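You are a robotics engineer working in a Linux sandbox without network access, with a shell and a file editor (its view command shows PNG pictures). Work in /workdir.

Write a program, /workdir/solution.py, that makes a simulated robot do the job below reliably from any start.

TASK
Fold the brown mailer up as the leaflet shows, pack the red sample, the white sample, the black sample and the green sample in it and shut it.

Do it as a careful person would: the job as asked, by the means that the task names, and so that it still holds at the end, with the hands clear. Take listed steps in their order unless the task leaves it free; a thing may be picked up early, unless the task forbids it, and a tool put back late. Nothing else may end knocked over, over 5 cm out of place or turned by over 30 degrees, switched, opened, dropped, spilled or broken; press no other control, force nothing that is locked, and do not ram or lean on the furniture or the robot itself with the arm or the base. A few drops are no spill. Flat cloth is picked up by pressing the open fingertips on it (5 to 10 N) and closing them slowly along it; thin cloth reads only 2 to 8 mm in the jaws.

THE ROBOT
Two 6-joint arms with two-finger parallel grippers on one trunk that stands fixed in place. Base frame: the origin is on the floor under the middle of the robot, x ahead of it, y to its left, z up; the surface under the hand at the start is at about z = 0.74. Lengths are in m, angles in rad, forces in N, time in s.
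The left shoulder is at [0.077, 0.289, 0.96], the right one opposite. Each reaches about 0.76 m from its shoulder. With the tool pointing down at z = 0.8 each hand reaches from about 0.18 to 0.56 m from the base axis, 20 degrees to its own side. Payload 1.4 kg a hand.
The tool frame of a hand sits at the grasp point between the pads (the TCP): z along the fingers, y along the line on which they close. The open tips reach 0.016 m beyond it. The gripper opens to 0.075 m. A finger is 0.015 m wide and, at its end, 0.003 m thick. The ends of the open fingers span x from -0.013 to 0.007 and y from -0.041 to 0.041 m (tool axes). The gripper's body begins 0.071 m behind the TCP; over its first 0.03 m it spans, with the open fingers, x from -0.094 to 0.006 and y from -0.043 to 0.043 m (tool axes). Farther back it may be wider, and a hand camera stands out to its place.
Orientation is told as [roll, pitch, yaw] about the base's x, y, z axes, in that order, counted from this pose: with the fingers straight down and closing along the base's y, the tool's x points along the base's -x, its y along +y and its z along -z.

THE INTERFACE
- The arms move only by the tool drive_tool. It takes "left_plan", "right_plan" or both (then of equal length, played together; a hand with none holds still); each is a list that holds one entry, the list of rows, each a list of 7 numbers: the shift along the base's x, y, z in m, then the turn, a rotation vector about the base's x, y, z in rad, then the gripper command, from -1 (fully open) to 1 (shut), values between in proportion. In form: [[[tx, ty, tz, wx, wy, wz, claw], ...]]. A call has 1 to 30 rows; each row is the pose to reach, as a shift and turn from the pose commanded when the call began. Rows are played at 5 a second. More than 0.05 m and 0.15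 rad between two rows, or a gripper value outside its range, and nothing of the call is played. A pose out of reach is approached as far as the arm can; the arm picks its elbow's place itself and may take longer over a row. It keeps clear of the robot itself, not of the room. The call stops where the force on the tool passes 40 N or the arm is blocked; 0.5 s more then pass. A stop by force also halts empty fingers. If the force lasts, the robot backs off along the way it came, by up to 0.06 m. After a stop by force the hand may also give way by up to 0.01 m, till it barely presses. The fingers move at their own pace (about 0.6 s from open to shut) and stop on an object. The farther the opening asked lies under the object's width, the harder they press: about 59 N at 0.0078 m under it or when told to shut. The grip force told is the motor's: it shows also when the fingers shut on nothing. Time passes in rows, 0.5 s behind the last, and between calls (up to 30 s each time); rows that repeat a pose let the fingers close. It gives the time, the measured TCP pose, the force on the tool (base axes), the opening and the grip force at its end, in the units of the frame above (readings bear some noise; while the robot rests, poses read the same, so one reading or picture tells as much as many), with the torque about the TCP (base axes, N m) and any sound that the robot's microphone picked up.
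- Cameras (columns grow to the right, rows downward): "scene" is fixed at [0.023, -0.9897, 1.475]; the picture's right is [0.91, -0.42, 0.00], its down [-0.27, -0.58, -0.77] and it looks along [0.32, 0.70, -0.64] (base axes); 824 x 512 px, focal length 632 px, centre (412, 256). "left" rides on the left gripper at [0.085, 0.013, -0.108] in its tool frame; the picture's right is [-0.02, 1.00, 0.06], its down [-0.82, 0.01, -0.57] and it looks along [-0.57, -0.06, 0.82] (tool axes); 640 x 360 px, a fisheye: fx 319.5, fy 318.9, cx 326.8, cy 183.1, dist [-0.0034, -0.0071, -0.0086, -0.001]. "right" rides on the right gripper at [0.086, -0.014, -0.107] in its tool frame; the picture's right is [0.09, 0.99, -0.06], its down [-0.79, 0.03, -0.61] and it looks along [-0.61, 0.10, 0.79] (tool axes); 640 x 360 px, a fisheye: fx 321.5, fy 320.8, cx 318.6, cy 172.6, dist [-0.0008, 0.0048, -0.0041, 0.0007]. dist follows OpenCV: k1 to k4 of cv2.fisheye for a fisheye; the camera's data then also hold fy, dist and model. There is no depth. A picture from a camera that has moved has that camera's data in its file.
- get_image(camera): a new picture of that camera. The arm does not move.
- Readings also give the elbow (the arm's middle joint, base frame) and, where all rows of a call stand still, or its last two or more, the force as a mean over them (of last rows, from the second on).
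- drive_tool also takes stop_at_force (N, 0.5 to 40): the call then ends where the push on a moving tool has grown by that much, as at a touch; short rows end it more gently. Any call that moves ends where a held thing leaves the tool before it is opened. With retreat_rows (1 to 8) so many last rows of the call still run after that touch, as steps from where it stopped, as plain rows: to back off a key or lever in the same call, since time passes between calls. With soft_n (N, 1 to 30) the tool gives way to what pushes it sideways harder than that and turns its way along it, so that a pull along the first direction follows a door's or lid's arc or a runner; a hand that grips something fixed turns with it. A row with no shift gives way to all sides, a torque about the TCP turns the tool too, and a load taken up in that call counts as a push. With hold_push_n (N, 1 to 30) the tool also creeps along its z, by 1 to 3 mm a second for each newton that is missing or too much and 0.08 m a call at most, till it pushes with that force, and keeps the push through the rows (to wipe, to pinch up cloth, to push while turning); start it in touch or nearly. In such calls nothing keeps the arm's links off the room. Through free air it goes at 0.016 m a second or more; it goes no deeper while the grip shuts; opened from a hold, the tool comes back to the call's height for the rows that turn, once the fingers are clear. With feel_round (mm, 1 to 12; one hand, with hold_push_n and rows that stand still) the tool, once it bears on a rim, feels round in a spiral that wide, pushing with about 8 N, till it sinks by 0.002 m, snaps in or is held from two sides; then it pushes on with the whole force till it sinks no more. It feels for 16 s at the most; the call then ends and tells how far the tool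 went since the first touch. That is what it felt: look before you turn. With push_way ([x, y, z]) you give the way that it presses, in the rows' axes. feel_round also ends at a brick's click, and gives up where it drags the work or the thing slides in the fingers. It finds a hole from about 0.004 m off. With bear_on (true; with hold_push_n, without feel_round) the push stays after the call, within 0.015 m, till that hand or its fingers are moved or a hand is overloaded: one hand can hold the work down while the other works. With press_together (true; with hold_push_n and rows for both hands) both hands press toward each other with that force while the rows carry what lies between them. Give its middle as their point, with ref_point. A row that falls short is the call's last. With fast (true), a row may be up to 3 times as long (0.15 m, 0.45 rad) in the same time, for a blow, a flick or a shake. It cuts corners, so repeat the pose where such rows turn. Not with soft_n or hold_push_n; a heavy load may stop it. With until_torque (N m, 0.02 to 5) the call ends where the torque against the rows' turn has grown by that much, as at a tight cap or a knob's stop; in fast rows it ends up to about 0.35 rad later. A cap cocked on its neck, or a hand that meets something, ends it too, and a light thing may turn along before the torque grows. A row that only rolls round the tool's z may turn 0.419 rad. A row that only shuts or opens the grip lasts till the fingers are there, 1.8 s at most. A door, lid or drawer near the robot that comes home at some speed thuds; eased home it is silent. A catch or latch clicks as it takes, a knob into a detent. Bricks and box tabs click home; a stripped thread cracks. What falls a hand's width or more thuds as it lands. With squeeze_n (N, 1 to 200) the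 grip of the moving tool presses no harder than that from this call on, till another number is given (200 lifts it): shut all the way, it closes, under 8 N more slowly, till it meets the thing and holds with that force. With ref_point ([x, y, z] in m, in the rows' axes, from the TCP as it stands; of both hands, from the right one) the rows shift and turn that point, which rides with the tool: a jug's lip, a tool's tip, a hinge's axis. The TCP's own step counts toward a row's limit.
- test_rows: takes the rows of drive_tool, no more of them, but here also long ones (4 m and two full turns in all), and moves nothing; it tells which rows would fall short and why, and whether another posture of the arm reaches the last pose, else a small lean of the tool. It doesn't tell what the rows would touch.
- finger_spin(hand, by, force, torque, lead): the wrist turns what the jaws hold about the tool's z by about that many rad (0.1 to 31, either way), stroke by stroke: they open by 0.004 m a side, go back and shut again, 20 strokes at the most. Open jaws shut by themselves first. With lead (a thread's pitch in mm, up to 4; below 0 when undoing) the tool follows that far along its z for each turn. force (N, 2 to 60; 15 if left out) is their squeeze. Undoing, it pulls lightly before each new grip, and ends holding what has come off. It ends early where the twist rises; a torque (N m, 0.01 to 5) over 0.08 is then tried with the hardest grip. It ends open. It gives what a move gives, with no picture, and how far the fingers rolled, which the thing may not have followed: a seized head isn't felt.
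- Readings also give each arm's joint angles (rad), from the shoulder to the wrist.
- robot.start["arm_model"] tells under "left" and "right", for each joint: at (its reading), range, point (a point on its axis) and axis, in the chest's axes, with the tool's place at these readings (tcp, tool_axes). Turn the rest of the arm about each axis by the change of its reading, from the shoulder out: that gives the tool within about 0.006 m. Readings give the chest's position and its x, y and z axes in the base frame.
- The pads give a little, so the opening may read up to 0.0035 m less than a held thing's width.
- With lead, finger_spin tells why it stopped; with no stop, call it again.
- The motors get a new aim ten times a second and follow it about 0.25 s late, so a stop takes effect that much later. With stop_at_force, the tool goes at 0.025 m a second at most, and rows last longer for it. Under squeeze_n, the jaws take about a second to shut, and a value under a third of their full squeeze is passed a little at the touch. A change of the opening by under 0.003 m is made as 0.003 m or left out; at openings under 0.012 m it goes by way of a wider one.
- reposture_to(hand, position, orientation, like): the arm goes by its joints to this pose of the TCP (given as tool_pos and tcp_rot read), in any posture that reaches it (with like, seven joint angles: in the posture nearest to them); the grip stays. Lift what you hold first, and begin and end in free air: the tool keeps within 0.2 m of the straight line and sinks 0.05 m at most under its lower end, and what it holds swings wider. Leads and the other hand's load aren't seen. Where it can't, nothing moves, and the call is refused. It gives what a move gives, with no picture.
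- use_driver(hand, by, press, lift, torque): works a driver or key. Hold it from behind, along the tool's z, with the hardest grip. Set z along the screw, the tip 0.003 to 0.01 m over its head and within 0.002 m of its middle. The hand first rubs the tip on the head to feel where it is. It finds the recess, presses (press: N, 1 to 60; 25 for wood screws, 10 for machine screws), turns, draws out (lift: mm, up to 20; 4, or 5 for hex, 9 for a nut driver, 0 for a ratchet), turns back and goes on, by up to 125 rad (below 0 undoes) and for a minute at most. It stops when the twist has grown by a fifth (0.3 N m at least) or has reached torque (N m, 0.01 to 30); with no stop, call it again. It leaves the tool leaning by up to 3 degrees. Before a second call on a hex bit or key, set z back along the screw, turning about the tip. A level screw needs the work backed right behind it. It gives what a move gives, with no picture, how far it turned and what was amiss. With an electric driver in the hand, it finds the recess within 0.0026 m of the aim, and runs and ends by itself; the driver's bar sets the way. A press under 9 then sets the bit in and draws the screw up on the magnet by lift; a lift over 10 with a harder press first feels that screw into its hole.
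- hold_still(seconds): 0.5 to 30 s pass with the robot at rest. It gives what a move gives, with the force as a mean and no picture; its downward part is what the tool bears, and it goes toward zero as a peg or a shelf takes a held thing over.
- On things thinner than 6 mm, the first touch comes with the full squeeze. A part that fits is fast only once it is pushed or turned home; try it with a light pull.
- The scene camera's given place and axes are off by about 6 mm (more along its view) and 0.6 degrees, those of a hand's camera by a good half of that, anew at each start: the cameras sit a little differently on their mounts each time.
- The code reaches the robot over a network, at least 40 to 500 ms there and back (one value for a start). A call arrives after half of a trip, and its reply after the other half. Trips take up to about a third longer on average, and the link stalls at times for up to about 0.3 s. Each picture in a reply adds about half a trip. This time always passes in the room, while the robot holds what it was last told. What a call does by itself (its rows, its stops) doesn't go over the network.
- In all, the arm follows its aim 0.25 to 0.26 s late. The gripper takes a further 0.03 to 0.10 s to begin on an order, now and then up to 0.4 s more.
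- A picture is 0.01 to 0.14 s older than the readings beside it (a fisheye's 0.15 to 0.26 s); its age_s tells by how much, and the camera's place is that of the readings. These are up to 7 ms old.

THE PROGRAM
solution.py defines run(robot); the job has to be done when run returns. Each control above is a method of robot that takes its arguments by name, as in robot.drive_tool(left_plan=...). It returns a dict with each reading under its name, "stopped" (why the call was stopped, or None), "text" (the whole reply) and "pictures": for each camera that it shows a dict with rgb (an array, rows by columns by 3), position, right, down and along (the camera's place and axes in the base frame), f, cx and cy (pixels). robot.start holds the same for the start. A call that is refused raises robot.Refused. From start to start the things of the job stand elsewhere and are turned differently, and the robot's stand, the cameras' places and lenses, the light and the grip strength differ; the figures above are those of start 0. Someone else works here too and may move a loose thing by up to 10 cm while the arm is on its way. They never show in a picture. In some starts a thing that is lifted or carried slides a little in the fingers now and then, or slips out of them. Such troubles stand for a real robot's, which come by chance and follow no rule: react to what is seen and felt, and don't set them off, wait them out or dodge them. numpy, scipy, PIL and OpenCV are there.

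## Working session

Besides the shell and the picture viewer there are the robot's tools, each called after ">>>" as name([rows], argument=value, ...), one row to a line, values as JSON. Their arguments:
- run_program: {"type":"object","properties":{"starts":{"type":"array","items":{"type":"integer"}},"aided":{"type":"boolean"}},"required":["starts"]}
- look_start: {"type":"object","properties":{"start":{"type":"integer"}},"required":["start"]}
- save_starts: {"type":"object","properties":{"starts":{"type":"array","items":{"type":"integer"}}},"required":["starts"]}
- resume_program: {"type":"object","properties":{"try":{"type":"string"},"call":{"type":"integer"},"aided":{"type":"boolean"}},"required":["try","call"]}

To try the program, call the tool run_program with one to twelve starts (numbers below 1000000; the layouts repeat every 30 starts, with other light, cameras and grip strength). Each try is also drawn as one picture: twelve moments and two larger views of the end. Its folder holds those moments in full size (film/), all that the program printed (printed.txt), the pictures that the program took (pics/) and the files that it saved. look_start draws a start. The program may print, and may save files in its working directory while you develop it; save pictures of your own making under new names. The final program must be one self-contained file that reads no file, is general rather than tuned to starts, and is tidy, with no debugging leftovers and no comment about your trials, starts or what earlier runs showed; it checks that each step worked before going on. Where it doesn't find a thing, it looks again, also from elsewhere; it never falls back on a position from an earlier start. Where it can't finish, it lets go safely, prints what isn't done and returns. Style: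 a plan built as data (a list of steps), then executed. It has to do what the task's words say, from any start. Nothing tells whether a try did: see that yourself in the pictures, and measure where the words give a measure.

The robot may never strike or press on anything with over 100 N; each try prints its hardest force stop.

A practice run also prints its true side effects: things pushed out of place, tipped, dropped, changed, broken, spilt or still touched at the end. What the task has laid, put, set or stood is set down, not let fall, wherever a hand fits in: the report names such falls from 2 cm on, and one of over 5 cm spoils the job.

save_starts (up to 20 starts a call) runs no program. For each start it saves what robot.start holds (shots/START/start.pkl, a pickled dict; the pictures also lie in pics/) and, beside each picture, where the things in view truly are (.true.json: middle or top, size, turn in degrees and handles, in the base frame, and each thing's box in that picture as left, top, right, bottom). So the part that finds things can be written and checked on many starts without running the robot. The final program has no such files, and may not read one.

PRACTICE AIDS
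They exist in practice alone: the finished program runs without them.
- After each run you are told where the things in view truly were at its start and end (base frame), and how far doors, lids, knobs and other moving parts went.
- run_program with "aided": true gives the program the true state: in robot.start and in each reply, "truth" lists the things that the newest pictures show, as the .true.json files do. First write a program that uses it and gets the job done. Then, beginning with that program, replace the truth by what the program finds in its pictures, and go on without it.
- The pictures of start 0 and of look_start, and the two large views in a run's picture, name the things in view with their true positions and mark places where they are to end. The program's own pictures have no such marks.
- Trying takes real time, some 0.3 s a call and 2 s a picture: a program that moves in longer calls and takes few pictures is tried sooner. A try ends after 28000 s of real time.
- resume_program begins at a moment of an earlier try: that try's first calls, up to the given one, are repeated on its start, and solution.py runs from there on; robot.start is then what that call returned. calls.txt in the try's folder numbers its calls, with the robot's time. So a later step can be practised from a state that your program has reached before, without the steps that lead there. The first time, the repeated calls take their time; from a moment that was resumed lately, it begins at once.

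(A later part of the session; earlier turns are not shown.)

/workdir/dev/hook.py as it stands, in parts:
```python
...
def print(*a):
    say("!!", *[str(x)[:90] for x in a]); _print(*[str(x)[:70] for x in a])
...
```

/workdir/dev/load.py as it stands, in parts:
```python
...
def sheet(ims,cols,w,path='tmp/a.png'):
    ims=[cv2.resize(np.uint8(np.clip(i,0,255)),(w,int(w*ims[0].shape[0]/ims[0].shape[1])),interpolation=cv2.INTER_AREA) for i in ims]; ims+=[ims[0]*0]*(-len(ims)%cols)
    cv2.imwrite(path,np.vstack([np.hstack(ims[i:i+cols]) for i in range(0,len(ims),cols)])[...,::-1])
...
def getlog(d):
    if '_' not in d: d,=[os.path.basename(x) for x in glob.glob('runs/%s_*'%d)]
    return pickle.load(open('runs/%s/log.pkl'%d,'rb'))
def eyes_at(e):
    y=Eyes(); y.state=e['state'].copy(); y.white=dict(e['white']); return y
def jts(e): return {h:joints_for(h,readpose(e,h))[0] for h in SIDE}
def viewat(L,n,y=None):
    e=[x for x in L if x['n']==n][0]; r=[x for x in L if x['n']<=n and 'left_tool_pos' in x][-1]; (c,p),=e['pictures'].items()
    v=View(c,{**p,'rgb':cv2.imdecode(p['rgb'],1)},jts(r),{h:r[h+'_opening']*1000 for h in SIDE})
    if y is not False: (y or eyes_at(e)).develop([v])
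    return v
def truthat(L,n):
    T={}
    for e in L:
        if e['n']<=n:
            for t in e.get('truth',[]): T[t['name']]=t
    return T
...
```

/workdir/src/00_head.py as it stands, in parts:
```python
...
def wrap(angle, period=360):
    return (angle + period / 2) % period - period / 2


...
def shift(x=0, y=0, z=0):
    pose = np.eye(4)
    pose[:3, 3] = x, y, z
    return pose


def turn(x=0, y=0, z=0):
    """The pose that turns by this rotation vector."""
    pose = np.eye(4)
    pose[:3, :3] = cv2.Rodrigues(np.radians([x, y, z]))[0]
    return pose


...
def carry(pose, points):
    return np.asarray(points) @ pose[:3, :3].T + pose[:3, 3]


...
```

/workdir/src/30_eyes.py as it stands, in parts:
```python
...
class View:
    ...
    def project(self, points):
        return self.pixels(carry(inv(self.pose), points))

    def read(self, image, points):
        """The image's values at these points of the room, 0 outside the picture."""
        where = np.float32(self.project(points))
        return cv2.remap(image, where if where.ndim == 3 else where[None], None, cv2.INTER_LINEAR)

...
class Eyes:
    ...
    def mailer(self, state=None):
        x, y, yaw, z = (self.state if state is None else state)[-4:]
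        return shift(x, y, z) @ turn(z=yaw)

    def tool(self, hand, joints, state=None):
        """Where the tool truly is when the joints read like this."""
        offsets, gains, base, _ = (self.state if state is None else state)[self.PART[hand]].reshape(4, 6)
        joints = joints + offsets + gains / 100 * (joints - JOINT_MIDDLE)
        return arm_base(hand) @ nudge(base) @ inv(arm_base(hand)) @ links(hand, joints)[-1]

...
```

```bash
cd /workdir && cat dev/load.py; cat dev/hook.py | head -90
```

```text
import sys,glob,pickle,time,os
os.chdir('/workdir')
for f in sorted(glob.glob('/workdir/src/[0-9]*.py')): exec(compile(open(f).read(),f,'exec'))
np.set_printoptions(precision=1,suppress=True,linewidth=200)
def readpose(d,h):
    r,p,y=np.degrees(d[h+'_tcp_rot']); return shift(*np.multiply(d[h+'_tool_pos'],1000))@turn(z=y)@turn(y=p)@turn(x=r)@DOWN
def oldviews(path):
    L=pickle.load(open(path+'/log.pkl','rb')); V=[]; T={}
    for d in L:
        for t in d.get('truth',[]): T[t['name']]=t
        if d['tag']=='pic':
            for c,p in d['pictures'].items(): V.append(View(c,p,{h:joints_for(h,readpose(d,h))[0] for h in SIDE},{h:d[h+'_opening']*1000 for h in SIDE}))
    return V,T
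def sheet(ims,cols,w,path='tmp/a.png'):
    ims=[cv2.resize(np.uint8(np.clip(i,0,255)),(w,int(w*ims[0].shape[0]/ims[0].shape[1])),interpolation=cv2.INTER_AREA) for i in ims]; ims+=[ims[0]*0]*(-len(ims)%cols)
    cv2.imwrite(path,np.vstack([np.hstack(ims[i:i+cols]) for i in range(0,len(ims),cols)])[...,::-1])
SURV=(1,2,4,7,9,12,15,16,19,20,24,25)
def surveyed(s):
    V,T=oldviews(f'runs/049_start{s}'); e=Eyes(); e.state,e.doubt,sl=pickle.load(open(f'tmp/s{s}.pkl','rb'))
    for v,x in zip(V,sl): v.slack=x
    e.develop(V); return V,T,e
def getlog(d):
    if '_' not in d: d,=[os.path.basename(x) for x in glob.glob('runs/%s_*'%d)]
    return pickle.load(open('runs/%s/log.pkl'%d,'rb'))
def eyes_at(e):
    y=Eyes(); y.state=e['state'].copy(); y.white=dict(e['white']); return y
def jts(e): return {h:joints_for(h,readpose(e,h))[0] for h in SIDE}
def viewat(L,n,y=None):
    e=[x for x in L if x['n']==n][0]; r=[x for x in L if x['n']<=n and 'left_tool_pos' in x][-1]; (c,p),=e['pictures'].items()
    v=View(c,{**p,'rgb':cv2.imdecode(p['rgb'],1)},jts(r),{h:r[h+'_opening']*1000 for h in SIDE})
    if y is not False: (y or eyes_at(e)).develop([v])
    return v
def truthat(L,n):
    T={}
    for e in L:
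        if e['n']<=n:
            for t in e.get('truth',[]): T[t['name']]=t
    return T
def jobat(d,n):
    if '_' not in d: d,=[os.path.basename(x) for x in glob.glob('runs/%s_*'%d)]
    dd,e,h,t=pickle.loads(pickle.load(open('runs/%s/states.pkl'%d,'rb'))[n][1]); j=Job.__new__(Job); vars(j).update(dd); j.eyes=Eyes(); vars(j.eyes).update(e)
    j.hands=Hands.__new__(Hands); h['aims']={k:Aim(*v) for k,v in h['aims'].items()}; vars(j.hands).update(h); j.hands.eyes=j.eyes
    if t: j.table=Table.__new__(Table); vars(j.table).update(t); j.table.distances=np.float64(j.table.distances)
    return j


# ================================================================ development hook
import pickle as _pk, base64 as _b64, time as _time, zlib as _z, traceback as _tb
np.set_printoptions(precision=1, suppress=True, linewidth=200)
_OUT = []
def say(*a):
    _OUT.append(" ".join(map(str, a))); open("out.txt", "w").write("\n".join(_OUT) + "\n")
_print = print
def print(*a):
    say("!!", *[str(x)[:90] for x in a]); _print(*[str(x)[:70] for x in a])
_ABBR = {"front wall": "F", "back wall": "B", "lid": "LID", "tuck flap": "TK"}
for _h in SIDE:
    for _k, _v in (("lid wing", "W"), ("front ear", "fe"), ("back ear", "be"), ("outer wall", "O"), ("wall top", "T"), ("inner wall", "I")):
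        _ABBR[f"{_h} {_k}"] = _h[0] + _v
class _Spy:
    def __init__(s, robot):
        s.r, s.start, s.Refused, s.n, s.T, s.age, s.log, s.t = robot, robot.start, robot.Refused, _N0, {}, {}, [], 0; s.note("start", {**robot.start, "text": ""})
    def note(s, name, d):
        for t in d.get("truth", []): s.T[t["name"]] = t; s.age[t["name"]] = s.n
        s.t = d.get("time_s", s.t)
        e = {k: v for k, v in d.items() if k not in ("pictures", "arm_model")}; e["n"] = s.n; e["call"] = name
        e["where"] = " ".join([f.name for f in _tb.extract_stack() if "solution" in f.filename and f.name not in ("note", "g", "play", "move", "go", "view", "run", "carry_out", "<listcomp>", "<dictcomp>")][-1:])
        e["pictures"] = {c: {**p, "rgb": cv2.imencode(".jpg", np.uint8(p["rgb"]), [1, 97, cv2.IMWRITE_JPEG_SAMPLING_FACTOR, cv2.IMWRITE_JPEG_SAMPLING_FACTOR_444])[1]} for c, p in (d.get("pictures") or {}).items()}
        j = getattr(s, "job", None)
        if j: e.update(state=j.eyes.state.copy(), folds=dict(j.folds), white=dict(j.eyes.white))
        s.log.append(e)
        for line in d.get("text", "").split("\n"):
            if re.search("heard|leant|out of reach|stopped in", line): say("   #%d" % s.n, line[:80])
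    def __getattr__(s, name):
        f = getattr(s.r, name)
        def g(**k):
            d = f(**k); s.n += 1; s.note(name, d); return d
        return g
def _true(job, name="brown mailer"):
    t = job.hands.robot.T.get(name)
    return None if t is None else np.r_[np.multiply(t["centre"][:2], 1000), wrap(t["yaw"] + 90 * (name == "brown mailer")), t["centre"][2] * 1000]
def _status(job, tag):
    r = job.hands.robot; t = _true(job); o = "#%d %.0fs %s | %s" % (r.n, r.t, tag, np.int32(np.round(job.eyes.state[-4:])))
    if t is not None and r.n - r.age["brown mailer"] < 4: d = job.eyes.state[-4:] - t; d[2] = wrap(d[2]); o += " err%s" % d
    A = {a: round(r.T["brown mailer " + k]["now"]) for k, a in _ABBR.items() if r.n - r.age.get("brown mailer " + k, -9) < 4}
    o += "".join(" %s%d" % (a, v) for a, v in A.items() if abs(v - _SEEN.get(a, 0)) > 2)
    _SEEN.update({a: v for a, v in A.items() if abs(v - _SEEN.get(a, 0)) > 2}); say(o)
_SEEN = {}
def peek(job, tag, cameras=("scene",)):
    for c in cameras: job.hands.robot.get_image(camera=c)
    _status(job, "  ." + tag + " g%.0f/%.0f" % (job.hands.gap("left"), job.hands.gap("right")))
def _wrap(cls, name, after):
    f = getattr(cls, name)
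    def g(self, *a, **k):
        out = f(self, *a, **k); after(self, out, *a, **k); return out
    setattr(cls, name, g)
def _after_spy(job, out, views, colour, *a, **k):
    t = _true(job, colour + " sample"); s = job.samples.get(colour)
    if not out or t is None or norm(s[:2] - t[:2]) > 4 or abs(wrap(s[2] - t[2], 180)) > 5: say("   spy", colour, out, s, "true", t)
def _after_fit(eyes, out, *a, **k):
    if out < 0.7: say("   fit %.2f" % out, eyes.spot)
def _after_gauge(job, out, views, name, *a, **k):
    key = {"front": "front wall", "back": "back wall", "flap": "tuck flap"}.get(name, name.replace("outer", "outer wall").replace("top", "wall top").replace("inner", "inner wall").replace("wing", "lid wing"))
    t = job.hands.robot.T.get("brown mailer " + key)
    if t is None or abs(t["now"] - out) > 6: say("   gauge", name, out, "true", t and t["now"])
_wrap(Job, "spy", _after_spy); _wrap(Eyes, "fit", _after_fit); _wrap(Job, "gauge", _after_gauge)
def _freeze(job):
    d = {k: v for k, v in vars(job).items() if k not in ("eyes", "hands", "table")}
    h = {k: v for k, v in vars(job.hands).items() if k not in ("robot", "eyes", "reading")}; h["aims"] = {k: tuple(v) for k, v in h["aims"].items()}
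    t = job.table and {k: np.float16(v) if k == "distances" else v for k, v in vars(job.table).items() if k != "bare"}
    return _pk.dumps((d, vars(job.eyes), h, t))
def _thaw(job, blob):
    d, e, h, t = _pk.loads(blob); vars(job).update(d); vars(job.eyes).update(e); job.hands.move({k: [Aim(*v)] for k, v in h["aims"].items()})
    if t: job.table = Table.__new__(Table); vars(job.table).update(t); job.table.distances = np.float64(job.table.distances)
_STATES = {}
def mark(job, index):
    _STATES[job.hands.robot.n] = index, _freeze(job)
class _Halt(BaseException): pass
_Job0, _plan0, _carry0, _run0 = Job, make_plan, carry_out, run
def Job(robot):
    job = robot.job = _Job0(robot)
    if _BLOB: _thaw(job, _z.decompress(_b64.b64decode(_BLOB)))
    return job
def make_plan():
    return _plan0()[_FIRST:_LAST]
def carry_out(job, step):
    names = [s.name for s in _plan0()]; index = names.index(step.name) if step.name in names else -1
    mark(job, index); ok = _carry0(job, step); _status(job, "%d %s" % (index, step.name[:24])); mark(job, index + 1); return ok
def run(robot):
    spy = _Spy.__new__(_Spy); spy.job = None; spy.__init__(robot); t0 = _time.time()
    try: _run0(spy)
    except _Halt: say("halt")
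    except Exception: say(_tb.format_exc()[-900:])
    say("real %.0fs cpu %.0fs" % (_time.time() - t0, _time.process_time()))
```

```bash
cd /workdir && cat > tmp/w1.py <<'E'
exec(open('/workdir/dev/load.py').read())
for d in sorted(glob.glob('runs/064_*')+glob.glob('runs/070_*')) if len(sys.argv)<2 else sorted(glob.glob('runs/%s_*'%sys.argv[1])):
    L=getlog(d[5:]); o=d[5:]+':'; prev=''
    for i,e in enumerate(L):
        w=e.get('where','')
        if w=='roll_side' and prev=='stand_walls':
            for k in (i-2,i-1):
                x=L[k]; y=eyes_at(x); q=jts(x); T=truthat(L,x['n']); m=T['brown mailer']; M=inv(shift(*np.multiply(m['centre'],1000))@turn(z=m['yaw']+90))
                P=y.tool('left',q['left'])
                o+=' | #%d L%s F%.0f B%.0f lfe%.0f lbe%.0f'%(x['n'],np.int32(np.round(carry(inv(y.mailer())@P,(-16,22,-3.3)))),*[T['brown mailer '+k]['now'] for k in('front wall','back wall','left front ear','left back ear')])
            o+=' err%s f%s'%(y.state[-4:]-np.r_[np.multiply(m['centre'][:2],1000),wrap(m['yaw']+90),m['centre'][2]*1000],np.int32(x['left_ft_force']))
        prev=w
    print(o)
E
python tmp/w1.py
```

```text
064_start0: | #125 L[-24 102  56] F49 B87 lfe90 lbe88 | #126 L[-24 102  56] F87 B87 lfe90 lbe88 err[-0.  -0.6 -0.2  1.1] f[-1  0 18]
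064_start1: | #201 L[-23 104  55] F51 B86 lfe87 lbe88 | #202 L[-24 103  56] F88 B87 lfe87 lbe89 err[-0.7  3.2  0.4  1.5] f[-2  1 18]
064_start10: | #138 L[-22 102  57] F51 B87 lfe89 lbe91 | #139 L[-22 102  56] F91 B87 lfe89 lbe91 err[-0.8  2.   0.7 -0.9] f[-2  0 19]
064_start11: | #147 L[-21 102  58] F49 B86 lfe93 lbe91 | #148 L[-21 101  58] F87 B86 lfe93 lbe92 err[-1.3 -0.5 -0.5  0.4] f[-2  0 18]
064_start12: | #171 L[-23 101  56] F50 B86 lfe93 lbe91 | #172 L[-23 101  56] F87 B87 lfe93 lbe91 err[ 0.2 -0.2  0.2  0.3] f[-1  0 18]
064_start15:
064_start2: | #154 L[-19 103  57] F42 B86 lfe91 lbe91 | #155 L[-19 102  57] F83 B87 lfe92 lbe91 err[-0.1 -0.2 -0.2  1.4] f[-1  1 18]
064_start4: | #147 L[-21 102  58] F46 B86 lfe92 lbe92 | #148 L[-22 101  58] F83 B86 lfe93 lbe92 err[ 1.6 -0.3 -0.2  0.7] f[-1  1 18]
064_start6: | #145 L[-23 101  56] F48 B86 lfe91 lbe91 | #146 L[-23 101  56] F88 B87 lfe90 lbe91 err[-1.4 -0.5 -0.1  0.6] f[-1  0 17]
064_start9: | #208 L[-22 102  56] F47 B86 lfe90 lbe90 | #209 L[-22 102  56] F85 B86 lfe90 lbe91 err[-0.2 -0.8  0.1  3.2] f[-1  0 17]
070_start15: | #134 L[-22 100  56] F40 B84 lfe89 lbe90 | #135 L[-22 101  57] F81 B85 lfe89 lbe90 err[-1.8 -2.1 -0.4  2.6] f[ 0  0 18]
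070_start16: | #189 L[-21 103  58] F50 B87 lfe90 lbe90 | #190 L[-21 102  57] F87 B87 lfe92 lbe91 err[-0.3  0.7  0.2 -0.6] f[-1  0 19]
070_start19: | #184 L[-21 102  56] F49 B86 lfe91 lbe90 | #185 L[-22 101  56] F90 B87 lfe92 lbe91 err[ 0.2 -0.3  0.7  0.6] f[-1  0 19]
070_start2: | #145 L[-20 102  56] F48 B87 lfe91 lbe91 | #146 L[-21 101  56] F89 B87 lfe92 lbe92 err[ 0.3 -0.1  0.2  1.2] f[-2  0 19]
070_start20: | #134 L[-21 102  56] F49 B87 lfe90 lbe91 | #135 L[-21 101  56] F89 B87 lfe90 lbe92 err[-1.7  1.4 -1.   1.7] f[-2  0 18]
070_start24: | #145 L[-23 101  56] F46 B86 lfe92 lbe91 | #146 L[-23 102  57] F86 B86 lfe92 lbe91 err[-1.1 -1.1  0.3  1.6] f[ 0  0 19]
070_start25: | #173 L[-22 103  56] F46 B87 lfe89 lbe90 | #174 L[-22 103  56] F86 B87 lfe90 lbe90 err[-0.6 -1.2 -0.2  2.8] f[ 0  0 18]
070_start4: | #162 L[-23 101  57] F48 B86 lfe92 lbe91 | #163 L[-23 100  57] F86 B87 lfe92 lbe92 err[1.2 0.3 0.3 0.7] f[-2  1 19]
```

```bash
cd /workdir && dev/tr 070_start16 128 142; dev/tr 070_start16 186 214;
```

```text
128 lift_wall R -93,-100,30 g2  | rfe88
129 lift_wall R -69,-109,42 g2  | rfe72 F40
130 crease_wa R -80,-102,65 g30  | rfe87 F19
131 lift_wall R -75,-101,35 g2  |
132 lift_wall R -46,-109,33 g2 F-2,0,4  | rfe72 F69
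133 crease_wa R -69,-102,67 g30 F4,2,-1  | rfe87 F36
134 lift_wall R -60,-103,38 g2  |
135 lift_wall L -6,2,9 g0 R -41,-115,25 g2 stopped in row 13 (right hand): the force on the tool passed its limit | M(398,64,751,2,3) rfe79 F91
136 start_afr R -41,-115,23 g2 F-5,-2,2  | rbe94
137 let_go  |
138 start_afr  |
139 let_go L -50,46,114 g30 R -37,-113,21 g2 F-5,-3,3  | M(403,68,751,2,2)
140 let_go R -37,-113,21 g16 F-5,-2,1  | M(403,69,747,3,0) F52
141 start_afr R -38,-113,20 g16 F6,4,0  |
142 visit L -116,210,184 g75 R -38,-113,20 g16  |

186 stand_wal R 32,-109,29 g2 F0,1,8  |
187 stand_wal L -40,102,119 g37 R 32,-109,29 g2 F-1,-1,11  |
188 stand_wal L -45,75,72 g37  |
189 stand_wal L 1,77,55 g37 F-2,1,19 R 32,-109,29 g2 F0,0,7  |
190 stand_wal R -10,-201,99 g0  | lbe91 F87
191 roll_side R -8,-90,66 g72  | rT69 rI24 rO90 rfe90 rbe90
192 roll_side R -9,-89,11 g33  | rI57 rT99
193 roll_side R -8,-100,12 g8  | rI110 rT70 lfe93
194 roll_side L 3,70,65 g37 R -6,-98,4 g9 stopped in row 11 (right hand): the force on the tool passed its limitheard: click, click | M(412,63,748,1,1) rI98 rT82 lfe90
195 start_afr R -6,-98,4 g9  |
196 start_afr R -7,-97,4 g9  |
197 roll_side L 3,74,55 g36 F0,0,19 R -11,-99,1 g9 F-1,0,17  |
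198 roll_side R -9,-97,84 g30  |
199 press_sid R -10,-73,64 g58 F0,0,11  |
200 press_sid R -13,-76,57 g58 F-1,1,24  | rT95 rI85
201 build_box L -21,179,119 g4 F4,0,-1  |
202 roll_side L -6,92,67 g73  | lT70 lI22 lO90
203 roll_side L -7,84,8 g44  | lI47 lT98
204 make_up_h L -7,90,6 g34  | lI59
205 make_up_h  |
206 make_up_h  |
207 make_up_h R -13,-76,58 g58 F0,-1,24  |
208 roll_side L -7,94,7 g26  | lI75 lT90
209 let_go L -8,98,6 g56 R -9,-72,65 g75  | lI99 lT80
210 let_go L -57,97,114 g56 heard: click, click |
211 let_go R -12,-144,145 g75  |
212 visit L -142,212,185 g75  | B89
213 visit R -154,-329,183 g75  |
214 visit L -70,125,171 g75 R -72,-122,171 g75  |
```

```bash
cd /workdir && dev/tr 070_start24 204 262 | cut -c1-150; cat src/10_arm.py | sed -n 45,90p; sed -n 1,75p src/20_mailer.py
```

```text
205 visit L -133,236,189 g75 R -121,-305,190 g73  |
206 take R 152,-228,60 g73  |
208 take R 166,-224,5 g73  |
209 take R 165,-224,3 g42  |
210 move_samp R -32,-200,31 g42  | M(362,44,738,-15,0) red(401,74,749,-104,0) whi(352,-168,775,89,0)
211 put R -35,-201,1 g42  | whi(349,-168,746,89,0)
212 put R -31,-199,38 g75  |
213 put R -28,-216,59 g75  |
215 move_samp R -120,-304,191 g75  |
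216 visit L -71,123,169 g75 R -70,-123,169 g75  |
220 visit L -156,196,190 g75 R -18,-328,190 g75  |
221 take R 43,-212,59 g75  |
223 take R 45,-211,5 g75  |
224 take R 44,-210,3 g62  | whi(350,-170,746,89,0)
225 pack R 33,-193,87 g62  | whi(343,-151,828,76,0)
226 pack R 22,-44,49 g62  | whi(369,-4,789,75,1)
227 put R 21,-43,8 g62  | M(360,40,738,-14,0) whi(369,-3,749,76,0)
228 put R 23,-43,42 g69  | M(359,37,738,-13,0) red(398,70,749,-103,0) whi(368,-6,749,76,0)
229 put R 4,-42,113 g69  |
230 visit L -70,125,169 g75 R -70,-127,168 g73  |
234 visit L -148,207,190 g75 R -28,-321,190 g73  |
235 take R 182,-262,59 g73 F4,0,-1  |
237 take R 183,-260,5 g73  |
238 take R 183,-261,2 g42  | bla(479,-257,746,11,0)
239 move_samp R -2,-215,31 g42  | bla(310,-173,776,-58,0)
240 put R -4,-216,3 g42  | bla(308,-173,748,-58,1)
241 put R 0,-212,40 g75  | bla(308,-173,746,-58,0)
242 put R 0,-213,60 g75  |
244 move_samp R -28,-320,191 g75  |
245 visit  |
246 take R -5,-215,59 g75  |
248 take R -4,-215,4 g75  |
249 take R -4,-216,3 g42  | bla(308,-173,746,-60,0)
250 move_samp R -9,-234,32 g42  | bla(298,-188,774,95,0)
251 move_samp R -2,-215,32 g42  | bla(308,-171,774,122,0)
252 put R -4,-215,3 g42  | bla(307,-171,746,122,0)
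253 put R -1,-213,39 g75  |
254 put R 0,-213,59 g75  |
256 move_samp R -28,-320,191 g75  |
257 visit  |
258 take R -5,-214,60 g75  |
260 take R -6,-213,4 g75  |
261 take R -6,-214,3 g42  |
262 move_samp R 0,-215,32 g42  | bla(312,-172,774,122,0)
                       atan(-wrist[1, 2], norm(wrist[1, :2])), atan(wrist[1, 0], wrist[1, 1])])
    stretch = (UPPER_ARM + FOREARM - np.hypot(out, up)) / 2
    return joints, min(*(joints - JOINT_RANGE[0]), *(JOINT_RANGE[1] - joints), stretch)


def joint_torques(hand, joints, wrench):
    *poses, tool = links(hand, joints)
    return np.array([pose[:3, axis] @ (np.cross(tool[:3, 3] - pose[:3, 3], wrench[:3]) + wrench[3:])
                     for pose, axis in zip(poses, (2, 1, 1, 1, 0, 2))])


@lru_cache(None)
def hand_balls(gap):
    """Balls (x, y, z, radius) that cover a hand, in its tool frame; the last two are the camera."""
    balls = []
    for z in range(12, -70, -9):
        half = 1.5 + 0.1 * (16 - z)
        back = np.interp(z, (-50, -47, -39, -22, 0, 16), (-93, -75, -55, -33, -13, -2))
        for x in np.linspace(3, back + 4, int(-back / 10) + 2):
            balls += [(x, side * (gap / 2 + half), z, np.hypot(half, 5)) for side in (1, -1)]
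    balls += [(x, y, -78, 13) for x in np.linspace(-86, -2, 6) for y in np.linspace(-40, 40, 5)]
    balls += [(-44, 0, z, 31) for z in (-110, -130, -150, -175)]
    return np.array(balls + [(10, 0, -123, 16), (40, 0, -123, 16), (87, -9, -117, 27), (87, 9, -117, 27)])


def before_trunk(balls):
    """About how far the balls keep out of the room that the robot guards before its trunk."""
    x, _, z, radius = balls.T
    return np.maximum(x - radius - 176, 2 * (z - radius - 865)).min()


def arm_balls(hand, pose, gap):
    """Balls that cover a hand and its arm."""
    _, shoulder, elbow, wrist, knuckle = links(hand, joints_for(hand, pose)[0])[:5]
    balls = hand_balls(round(gap)).copy()
    balls[:, :3] = carry(pose, balls[:, :3])
    bones = ((shoulder, elbow, 9), (elbow, wrist, 9), (wrist, knuckle, 3), (knuckle, knuckle @ shift(x=-65), 3))
    arm = [(*point, 40) for a, b, count in bones for point in np.linspace(a[:3, 3], b[:3, 3], count)]
    return np.r_[arm, balls]


# ---------------------------------------------------------------- the mailer and the samples

CARD = 3
SAMPLE = np.array([62, 42, 18])
COLOURS = ("red", "white", "black", "green")
Panel = namedtuple("Panel", "parent hinge outward corners")


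def cut_blank():
    """The panels of the flat blank. Each hangs on its parent by a crease through the point hinge."""
    def whole(half):
        return half + [(x, -y) for x, y in reversed(half)]

    panels = {
        "floor": Panel(None, None, None, whole([(-64, 103.2), (64, 103.2)])),
        "front": Panel("floor", (-64, 0), (-1, 0), whole([(-126.4, 100), (-64, 100)])),
        "back": Panel("floor", (64, 0), (1, 0), whole([(64, 100), (127.2, 100)])),
        "lid": Panel("back", (127.2, 0), (1, 0), whole([(127.2, 92), (251.5, 92)])),
        "flap": Panel("lid", (251.5, 0), (1, 0), whole([(251.5, 88), (293, 87), (303, 83), (308, 72)])),
    }
    for hand, side in SIDE.items():
        for name, parent, corners in (
                ("front ear", "front", [(-124.5, 100), (-121.5, 133), (-110, 159.7), (-67, 159.7), (-66, 100)]),
                ("back ear", "back", [(66, 100), (67, 159.7), (110, 159.7), (121.5, 133), (124.5, 100)]),
                ("outer", "floor", [(-64.5, 103.2), (-64.5, 166.2), (64.5, 166.2), (64.5, 103.2)]),
                ("top", f"{hand} outer", [(-60.5, 166.2), (-60.5, 173.1), (60.5, 173.1), (60.5, 166.2)]),
                ("inner", f"{hand} top", [(-60.5, 173.1), (-58.5, 233.2), (-45, 233.2), (-45, 236.1), (-22, 236.1),
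                                          (-22, 233.2), (22, 233.2), (22, 236.1), (45, 236.1), (45, 233.2),
                                          (58.5, 233.2), (60.5, 173.1)]),
                ("wing", "lid", [(129, 92), (131, 103), (138.5, 114), (148, 124), (163, 135), (182, 145.7),
                                 (226.5, 145.7), (244, 92)])):
            panels[f"{hand} {name}"] = Panel(parent, (0, side * corners[0][1]), (0, side),
                                             [(x, side * y) for x, y in corners])
    return panels


def trace(corners):
    """Points all round a panel, the way its edge runs at each, and their distance from a corner."""
    rows = []
    for a, b in zip(np.array(corners), np.roll(corners, -1, 0)):
        length = norm(b - a)
        for along in np.linspace(0, length, int(length / 5) + 1, endpoint=False):
            rows.append([*(a + (b - a) * along / length), 0, *((b - a) / length), 0, min(along, length - along)])
    rows = np.array(rows)
    return rows[:, :3], rows[:, 3:6], rows[:, 6]


PANELS = cut_blank()
BODY = ["floor", "front", "back"] + [f"{hand} {part}" for hand in SIDE for part in ("outer", "top")]
EDGES = {name: trace(panel.corners) for name, panel in PANELS.items()}


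def panel_poses(folds):
    """Where the folds (panel: angle at its crease) take each panel from its place in the flat blank."""
    poses = {"floor": np.eye(4)}
    for name, (parent, hinge, outward, _) in PANELS.items():
        if parent:
            angle = folds.get(name, 0)
            bend = turn(outward[1] * angle, -outward[0] * angle)
            poses[name] = poses[parent] @ shift(*hinge) @ bend @ shift(-hinge[0], -hinge[1])
    return poses


def card_points(folds, pitch):
    """Points spread evenly over the card."""
    flat = grid(np.arange(-120, 310, pitch), np.r_[-np.arange(pitch, 234, pitch), np.arange(0, 234, pitch)], [0])
    points = []
    for name, pose in panel_poses(folds).items():
        outline = np.float32(PANELS[name].corners)
        points.append(carry(pose, flat[[cv2.pointPolygonTest(outline, (x, y), False) > 0 for x, y, _ in flat]]))
    return np.vstack(points)
```

```bash
cd /workdir && cat src/35_table.py | sed -n 1,75p; cat > tmp/v1.py <<'E'
exec(open('/workdir/dev/load.py').read())
L=getlog('070_start25'); ims=[]
for n in (220,234,235,238,242,246):
    v=viewat(L,n); im=cv2.imdecode(list([x for x in L if x['n']==n][0]['pictures'].values())[0]['rgb'],1)
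    t=truthat(L,n)['red sample']; c=np.int32(v.project(np.multiply(t['centre'],1000))); r=70 if n==220 else 45
    im=cv2.copyMakeBorder(im,200,200,200,200,0); c+=200
    ims.append(cv2.resize(im[c[1]-r:c[1]+r,c[0]-r:c[0]+r],(360,360),interpolation=cv2.INTER_CUBIC))
print(t)
sheet(ims,3,360)
E
python tmp/v1.py
```

```text
# ---------------------------------------------------------------- things on the table


def paint(view, colour):
    """How much each pixel looks like the top of this sample, from 0 to 1."""
    light, warmth, green = np.moveaxis(view.tint, -1, 0)
    grey = ramp(warmth, 0.25, 0.1) * ramp(abs(green), 0.12, 0.07)
    dark = ramp(light - cv2.blur(cv2.dilate(light, np.ones((45, 45))), (25, 25)), -0.3, -0.55)
    like = {"red": ramp(warmth - 2 * green, 0.45, 0.7) * ramp(green - 0.1 * ramp(warmth, 0.75, 1.2), -0.02, -0.06),
            "green": ramp(green, 0.07, 0.14),
            "black": grey * np.maximum(dark * ramp(light, -0.25, -0.5), ramp(light, -0.7, -1)),
            "white": grey * (1 - dark) * ramp(light, -1, -0.7)}[colour]
    return like * view.clear


def find_sample(views, colour, floor, spots, step):
    """The spot, near one of these, where a sample of this colour lies, and how well it matches (0 to 1).

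    A sample has a painted top with a groove along it, and brown sides.
    """
    rim, along, corner = (part[::2] for part in trace(SAMPLE[:2] / 2 * [(1, 1), (1, -1), (-1, -1), (-1, 1)]))
    rim, outward = rim[corner > 3] + (0, 0, floor), np.cross((0, 0, 1), along[corner > 3])
    up = np.array([0, 0, SAMPLE[2]])
    top = np.vstack([rim - 1.5 * outward, grid((-20, 0, 20), (-11, 11), [floor])]) + up
    shape = (top[abs(top[:, 1]) > 3], grid(np.linspace(-29, 29, 8), [0], [floor]) + up,
             rim + 0.2 * up, rim + 0.85 * up, rim + 2 * outward + up, rim + 4 * outward)
    looks = []
    for view in views:
        like = paint(view, colour)
        line = np.log(view.rgb[..., 0 if colour == "green" else 1]) * (-1 if colour == "white" else 1)
        line = cv2.morphologyEx(line, cv2.MORPH_TOPHAT, np.ones((9, 9)))
        ridge = line / (cv2.dilate(line, np.ones((5, 5))) + 1e-6) if len(views) == 1 else 1.5
        line = ramp(line, 0.03, 0.1) * ridge * view.clear
        line = np.maximum(line, 0.5 * ramp(cv2.GaussianBlur(line, (0, 0), 3), 0.05, 0.3))
        looks.append((view, like, line, view.brown * (1 - like),
                      view.clear - (view.brown if colour == "white" else like)))

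    def score(some):
        face, groove, low, high, beyond, before = (lay_out(some, points) for points in shape)
        normals = lay_out(some * (0, 0, 1), outward)
        total, seen = np.full((5, len(some)), 0.01), np.full((5, len(some)), 0.05)
        for view, like, line, side, unlike in looks:
            rays = view.pose[:3, 3] - high
            distance = norm(rays, axis=-1)
            shown = ramp((rays * normals).sum(-1) / distance, 0.08, 0.4)
            clear = view.read(view.clear, high)
            sides = (view.read(side, low) + view.read(side, high)) / 2
            parts = ((view.read(like, face), clear), (view.read(unlike, beyond), clear),
                     (sides * shown + 0.015 * clear, clear * (shown + 0.025)),
                     (view.read(view.brown, before) * shown, clear * shown),
                     (view.read(line, groove), view.read(view.clear, groove)))
            sharpness = (view.focal[0] / distance[:, 0]) ** 2
            total += sharpness * [found.mean(1) for found, _ in parts]
            seen += sharpness * [could.mean(1) for _, could in parts]
        face, beyond, sides, before, groove = np.minimum(total / seen, 1)
        return face * (0.1 + 0.9 * beyond) * (0.2 + 0.8 * sides) * (1 - 0.7 * before) * (0.15 + 0.85 * groove)

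    return climb(score, spots, step, 7)


def find_packed(views, colour, floor, spots):
    """As find_sample, for a sample on the brown floor of the box: only its paint tells it."""
    top = grid(np.linspace(-28, 28, 8), (-18, -12, -6, 6, 12, 18), [floor + SAMPLE[2]])
    likes = [paint(view, colour) for view in views]

    def score(some):
        points = lay_out(some, top)
        return (sum(view.read(like, points) for view, like in zip(views, likes))
                / (0.1 + sum(view.read(view.clear, points) for view in views))).mean(1)

    return climb(score, spots, (5, 5, 12), 4)


class Table:
    """A map of the table top: how far each place is from its near edge and from anything in the way."""
{'name': 'red sample', 'centre': [0.427, -0.167, 0.747], 'size': [0.062, 0.042, 0.018], 'yaw': -94.0, 'tilt': 180, 'foot_top_z': [0.738, 0.756]}
```

View /workdir/tmp/a.png

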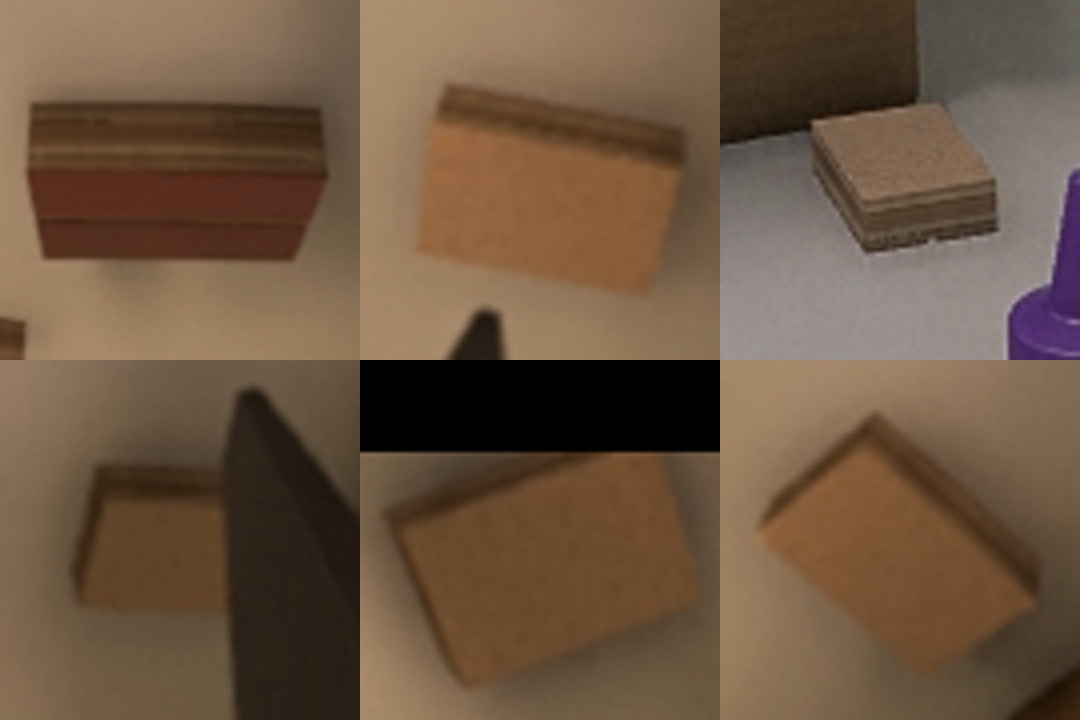

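```bash
cd /workdir && sed -n '/^class Eyes/,$p' src/30_eyes.py; dev/tr 070_start20 150 165 q | cut -c1-120; dev/pics 070_start20 152-160
```

```text
class Eyes:
    """Keeps the mailer's place and the errors of the arms and cameras fitted to the pictures.

    The flat blank serves as the gauge. Each arm has 24 errors: the offsets and the gains of its
    joints, and a shift and turn each of its base and of its camera.
    """
    PART = {"left": np.arange(24), "right": np.arange(24, 48), "scene": np.arange(48, 54)}
    SPOT, HEIGHT = np.arange(54, 57), 57

    def __init__(self):
        arm = np.diag([0.5] * 3 + [2.3] * 3 + [0.7] * 6 + [3] * 3 + [0.5, 0.5, 0.3] + [4] * 3 + [0.35] * 3)
        arm[12:14, 3:6] += 2.3 * np.array([(4.3, 0, 0), (0, 1.6, -0.75)])  # wrist offsets turn the tips more than move them
        spread = block_diag(arm, arm, np.diag([6, 6, 15, 0.6, 0.6, 0.6, 50, 50, 20, 10]))
        self.doubt = spread @ spread.T
        self.state = np.r_[np.zeros(57), 742]
        self.white = {}

    @property
    def spot(self):
        return self.state[self.SPOT]

    @property
    def table(self):
        return self.state[self.HEIGHT] - CARD / 2

    def mailer(self, state=None):
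        x, y, yaw, z = (self.state if state is None else state)[-4:]
        return shift(x, y, z) @ turn(z=yaw)

    def tool(self, hand, joints, state=None):
        """Where the tool truly is when the joints read like this."""
        offsets, gains, base, _ = (self.state if state is None else state)[self.PART[hand]].reshape(4, 6)
        joints = joints + offsets + gains / 100 * (joints - JOINT_MIDDLE)
        return arm_base(hand) @ nudge(base) @ inv(arm_base(hand)) @ links(hand, joints)[-1]

    def joints(self, hand, pose):
        """How the joints read when the tool truly has this pose, and what they have to spare."""
        offsets, gains, base, _ = self.state[self.PART[hand]].reshape(4, 6)
        joints, spare = joints_for(hand, arm_base(hand) @ inv(arm_base(hand) @ nudge(base)) @ pose)
        return joints - offsets - gains / 100 * (joints - JOINT_MIDDLE), spare

    def camera(self, view, state):
        on_mount = view.mount @ nudge(state[self.PART[view.camera][-6:]])
        return self.tool(view.camera, view.joints[view.camera], state) @ on_mount if view.camera in SIDE else on_mount

    def develop(self, views):
        """Give the views their true poses, mask the robot and take the colour cast out."""
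        for view in views:
            view.pose = self.camera(view, self.state) @ nudge(view.slack)
            balls = {hand: arm_balls(hand, self.tool(hand, view.joints[hand]), view.gaps[hand]) for hand in SIDE}
            view.hide(np.vstack([some[:-2] if hand == view.camera else some + (0, 0, 0, 8)
                                 for hand, some in balls.items()]))
        top = grid(np.arange(320, 680, 8), np.arange(-500, 500, 8), [self.table])
        for camera in {view.camera for view in views} - set(self.white):
            self.white[camera] = palest([view for view in views if view.camera == camera], top, 25)
        for view in views:
            view.balance(self.white[view.camera])

    def fit_mounts(self, views):
        """Correct the place of each hand's camera by where it sees its own open fingertips."""
        for hand in SIDE:
            own = [view for view in views if view.camera == hand]
            view, mount = own[0], self.PART[hand][-6:]
            tips = [(7.5, side * (np.mean([each.gaps[hand] for each in own]) / 2 + 1.5), 15) for side in (1, -1)]

            def expected(state):
                return view.pixels(carry(inv(view.mount @ nudge(state[mount])), tips)).ravel()

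            brightness = np.median([each.rgb.max(2) for each in own], 0)
            seen = np.ravel([fingertip(brightness, guess) for guess in expected(self.state).reshape(2, 2)])
            start = self.state.copy()
            for _ in range(3):
                slope = slopes(expected, self.state, mount)
                gain = self.doubt @ slope.T @ inv(slope @ self.doubt @ slope.T + 0.6 ** 2 * np.eye(4))
                self.state = start + gain @ (seen - expected(self.state) + slope @ (self.state - start))
            self.doubt -= gain @ slope @ self.doubt

    def seek(self, views, folds, spots, step):
        """The spot, near one of these, where the mailer's shape best matches the brown in the views."""
        inside, outside = card_points(folds, 33), grid(np.arange(-180, 370, 26), np.arange(-286, 287, 26), [0])
        away = cKDTree(card_points(folds, 8)[:, :2]).query(outside[:, :2])[0]
        outside = outside[(away > 12) & (away < 45)]

        def score(some):
            on, off = (lay_out(some, points + (0, 0, self.table)) for points in (inside, outside))
            return sum(view.read(view.card, on).sum(1) - view.read(view.brown, off).sum(1) for view in views)

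        return climb(score, spots, step, 4)

    def fit(self, views, folds, names=PANELS, spans=(16, 10, 6, 4, 3), learn=False):
        """Fit the mailer's outline to the views; with learn, fit the errors of the arms as well.

        Returns the share of the outline in view that was found where it should be.
        """
        free = np.arange(len(self.state)) if learn else self.SPOT
        start, doubt = self.state.copy(), self.doubt.copy()
        doubt[self.SPOT, self.SPOT] += np.square([30, 30, 10])
        looseness = np.diag(1 / np.square([1.2, 1.2, 1.2, 0.25, 0.25, 0.25]))
        for span in spans:
            weight = inv(doubt)
            pull = weight @ (start - self.state)
            terms, hits, wanted = [], 0, 0
            for view in views:
                view.pose = self.camera(view, self.state) @ nudge(view.slack)
                points, spots, outward = view.outline(self.mailer(), folds, names)
                miss, found = view.card_edges(spots, outward, span)
                local = carry(inv(view.pose) @ self.mailer(), points)
                by_camera = slopes(lambda six: (view.pixels(carry(inv(nudge(six)), local)) * outward).sum(1),
                                   np.zeros(6), range(6))
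                back = inv(self.camera(view, self.state)) @ self.mailer()
                by_state = slopes(lambda state: change(np.eye(4), back @ inv(self.mailer(state)) @ self.camera(view, state)),
                                  self.state, np.intersect1d(free, [*self.PART[view.camera], *self.SPOT, self.HEIGHT]))
                trust = by_camera.T * found / ((span / 4) ** 2 + miss ** 2)
                stiff = trust @ by_camera
                push = trust @ miss + stiff @ view.slack
                give = inv(stiff + looseness * (1 if view.camera in SIDE else 400))
                weight += by_state.T @ (stiff - stiff @ give @ stiff) @ by_state
                pull += by_state.T @ (push - stiff @ give @ push)
                terms.append((give @ push, give @ stiff @ by_state))
                hits += np.sum(found & (abs(miss) < 1.5))
                wanted += np.sum(profile(view.clear, spots, outward, [-4, 4]).min(1) > 0.9)
            step = np.zeros(len(start))
            step[free] = solve(weight[np.ix_(free, free)], pull[free])
            self.state += step
            for view, (slack, relief) in zip(views, terms):
                view.slack = slack - relief @ step
        share = hits / max(wanted, 60)
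        if learn and share > 0.6:
            self.doubt = inv(weight)
        elif learn:
            self.state = start
        self.develop(views)
        return share

    def likeliest(self, views, folds, changes):
        """The one of these changes to the folds that best matches the views, or else is the smallest."""
        def match(angles):
            shapes = (view.silhouette(self.mailer(), {**folds, **angles}) for view in views)
            return (sum(np.vdot(shape, view.card) for shape, view in zip(shapes, views))
                    - 4 * sum(abs(angle - folds[name]) for name, angle in angles.items()))

        return max(changes, key=match)



150 roll_side heard: click, click | lI99 lT81
151 roll_side  |
152 press_sid  |
153 press_sid  | lT95 lI86
154 visit  |
155 visit  |
159 let_go  |
160 let_go  | B89
161 let_go  |
162 visit  |
163 visit  |
164 visit  |
```

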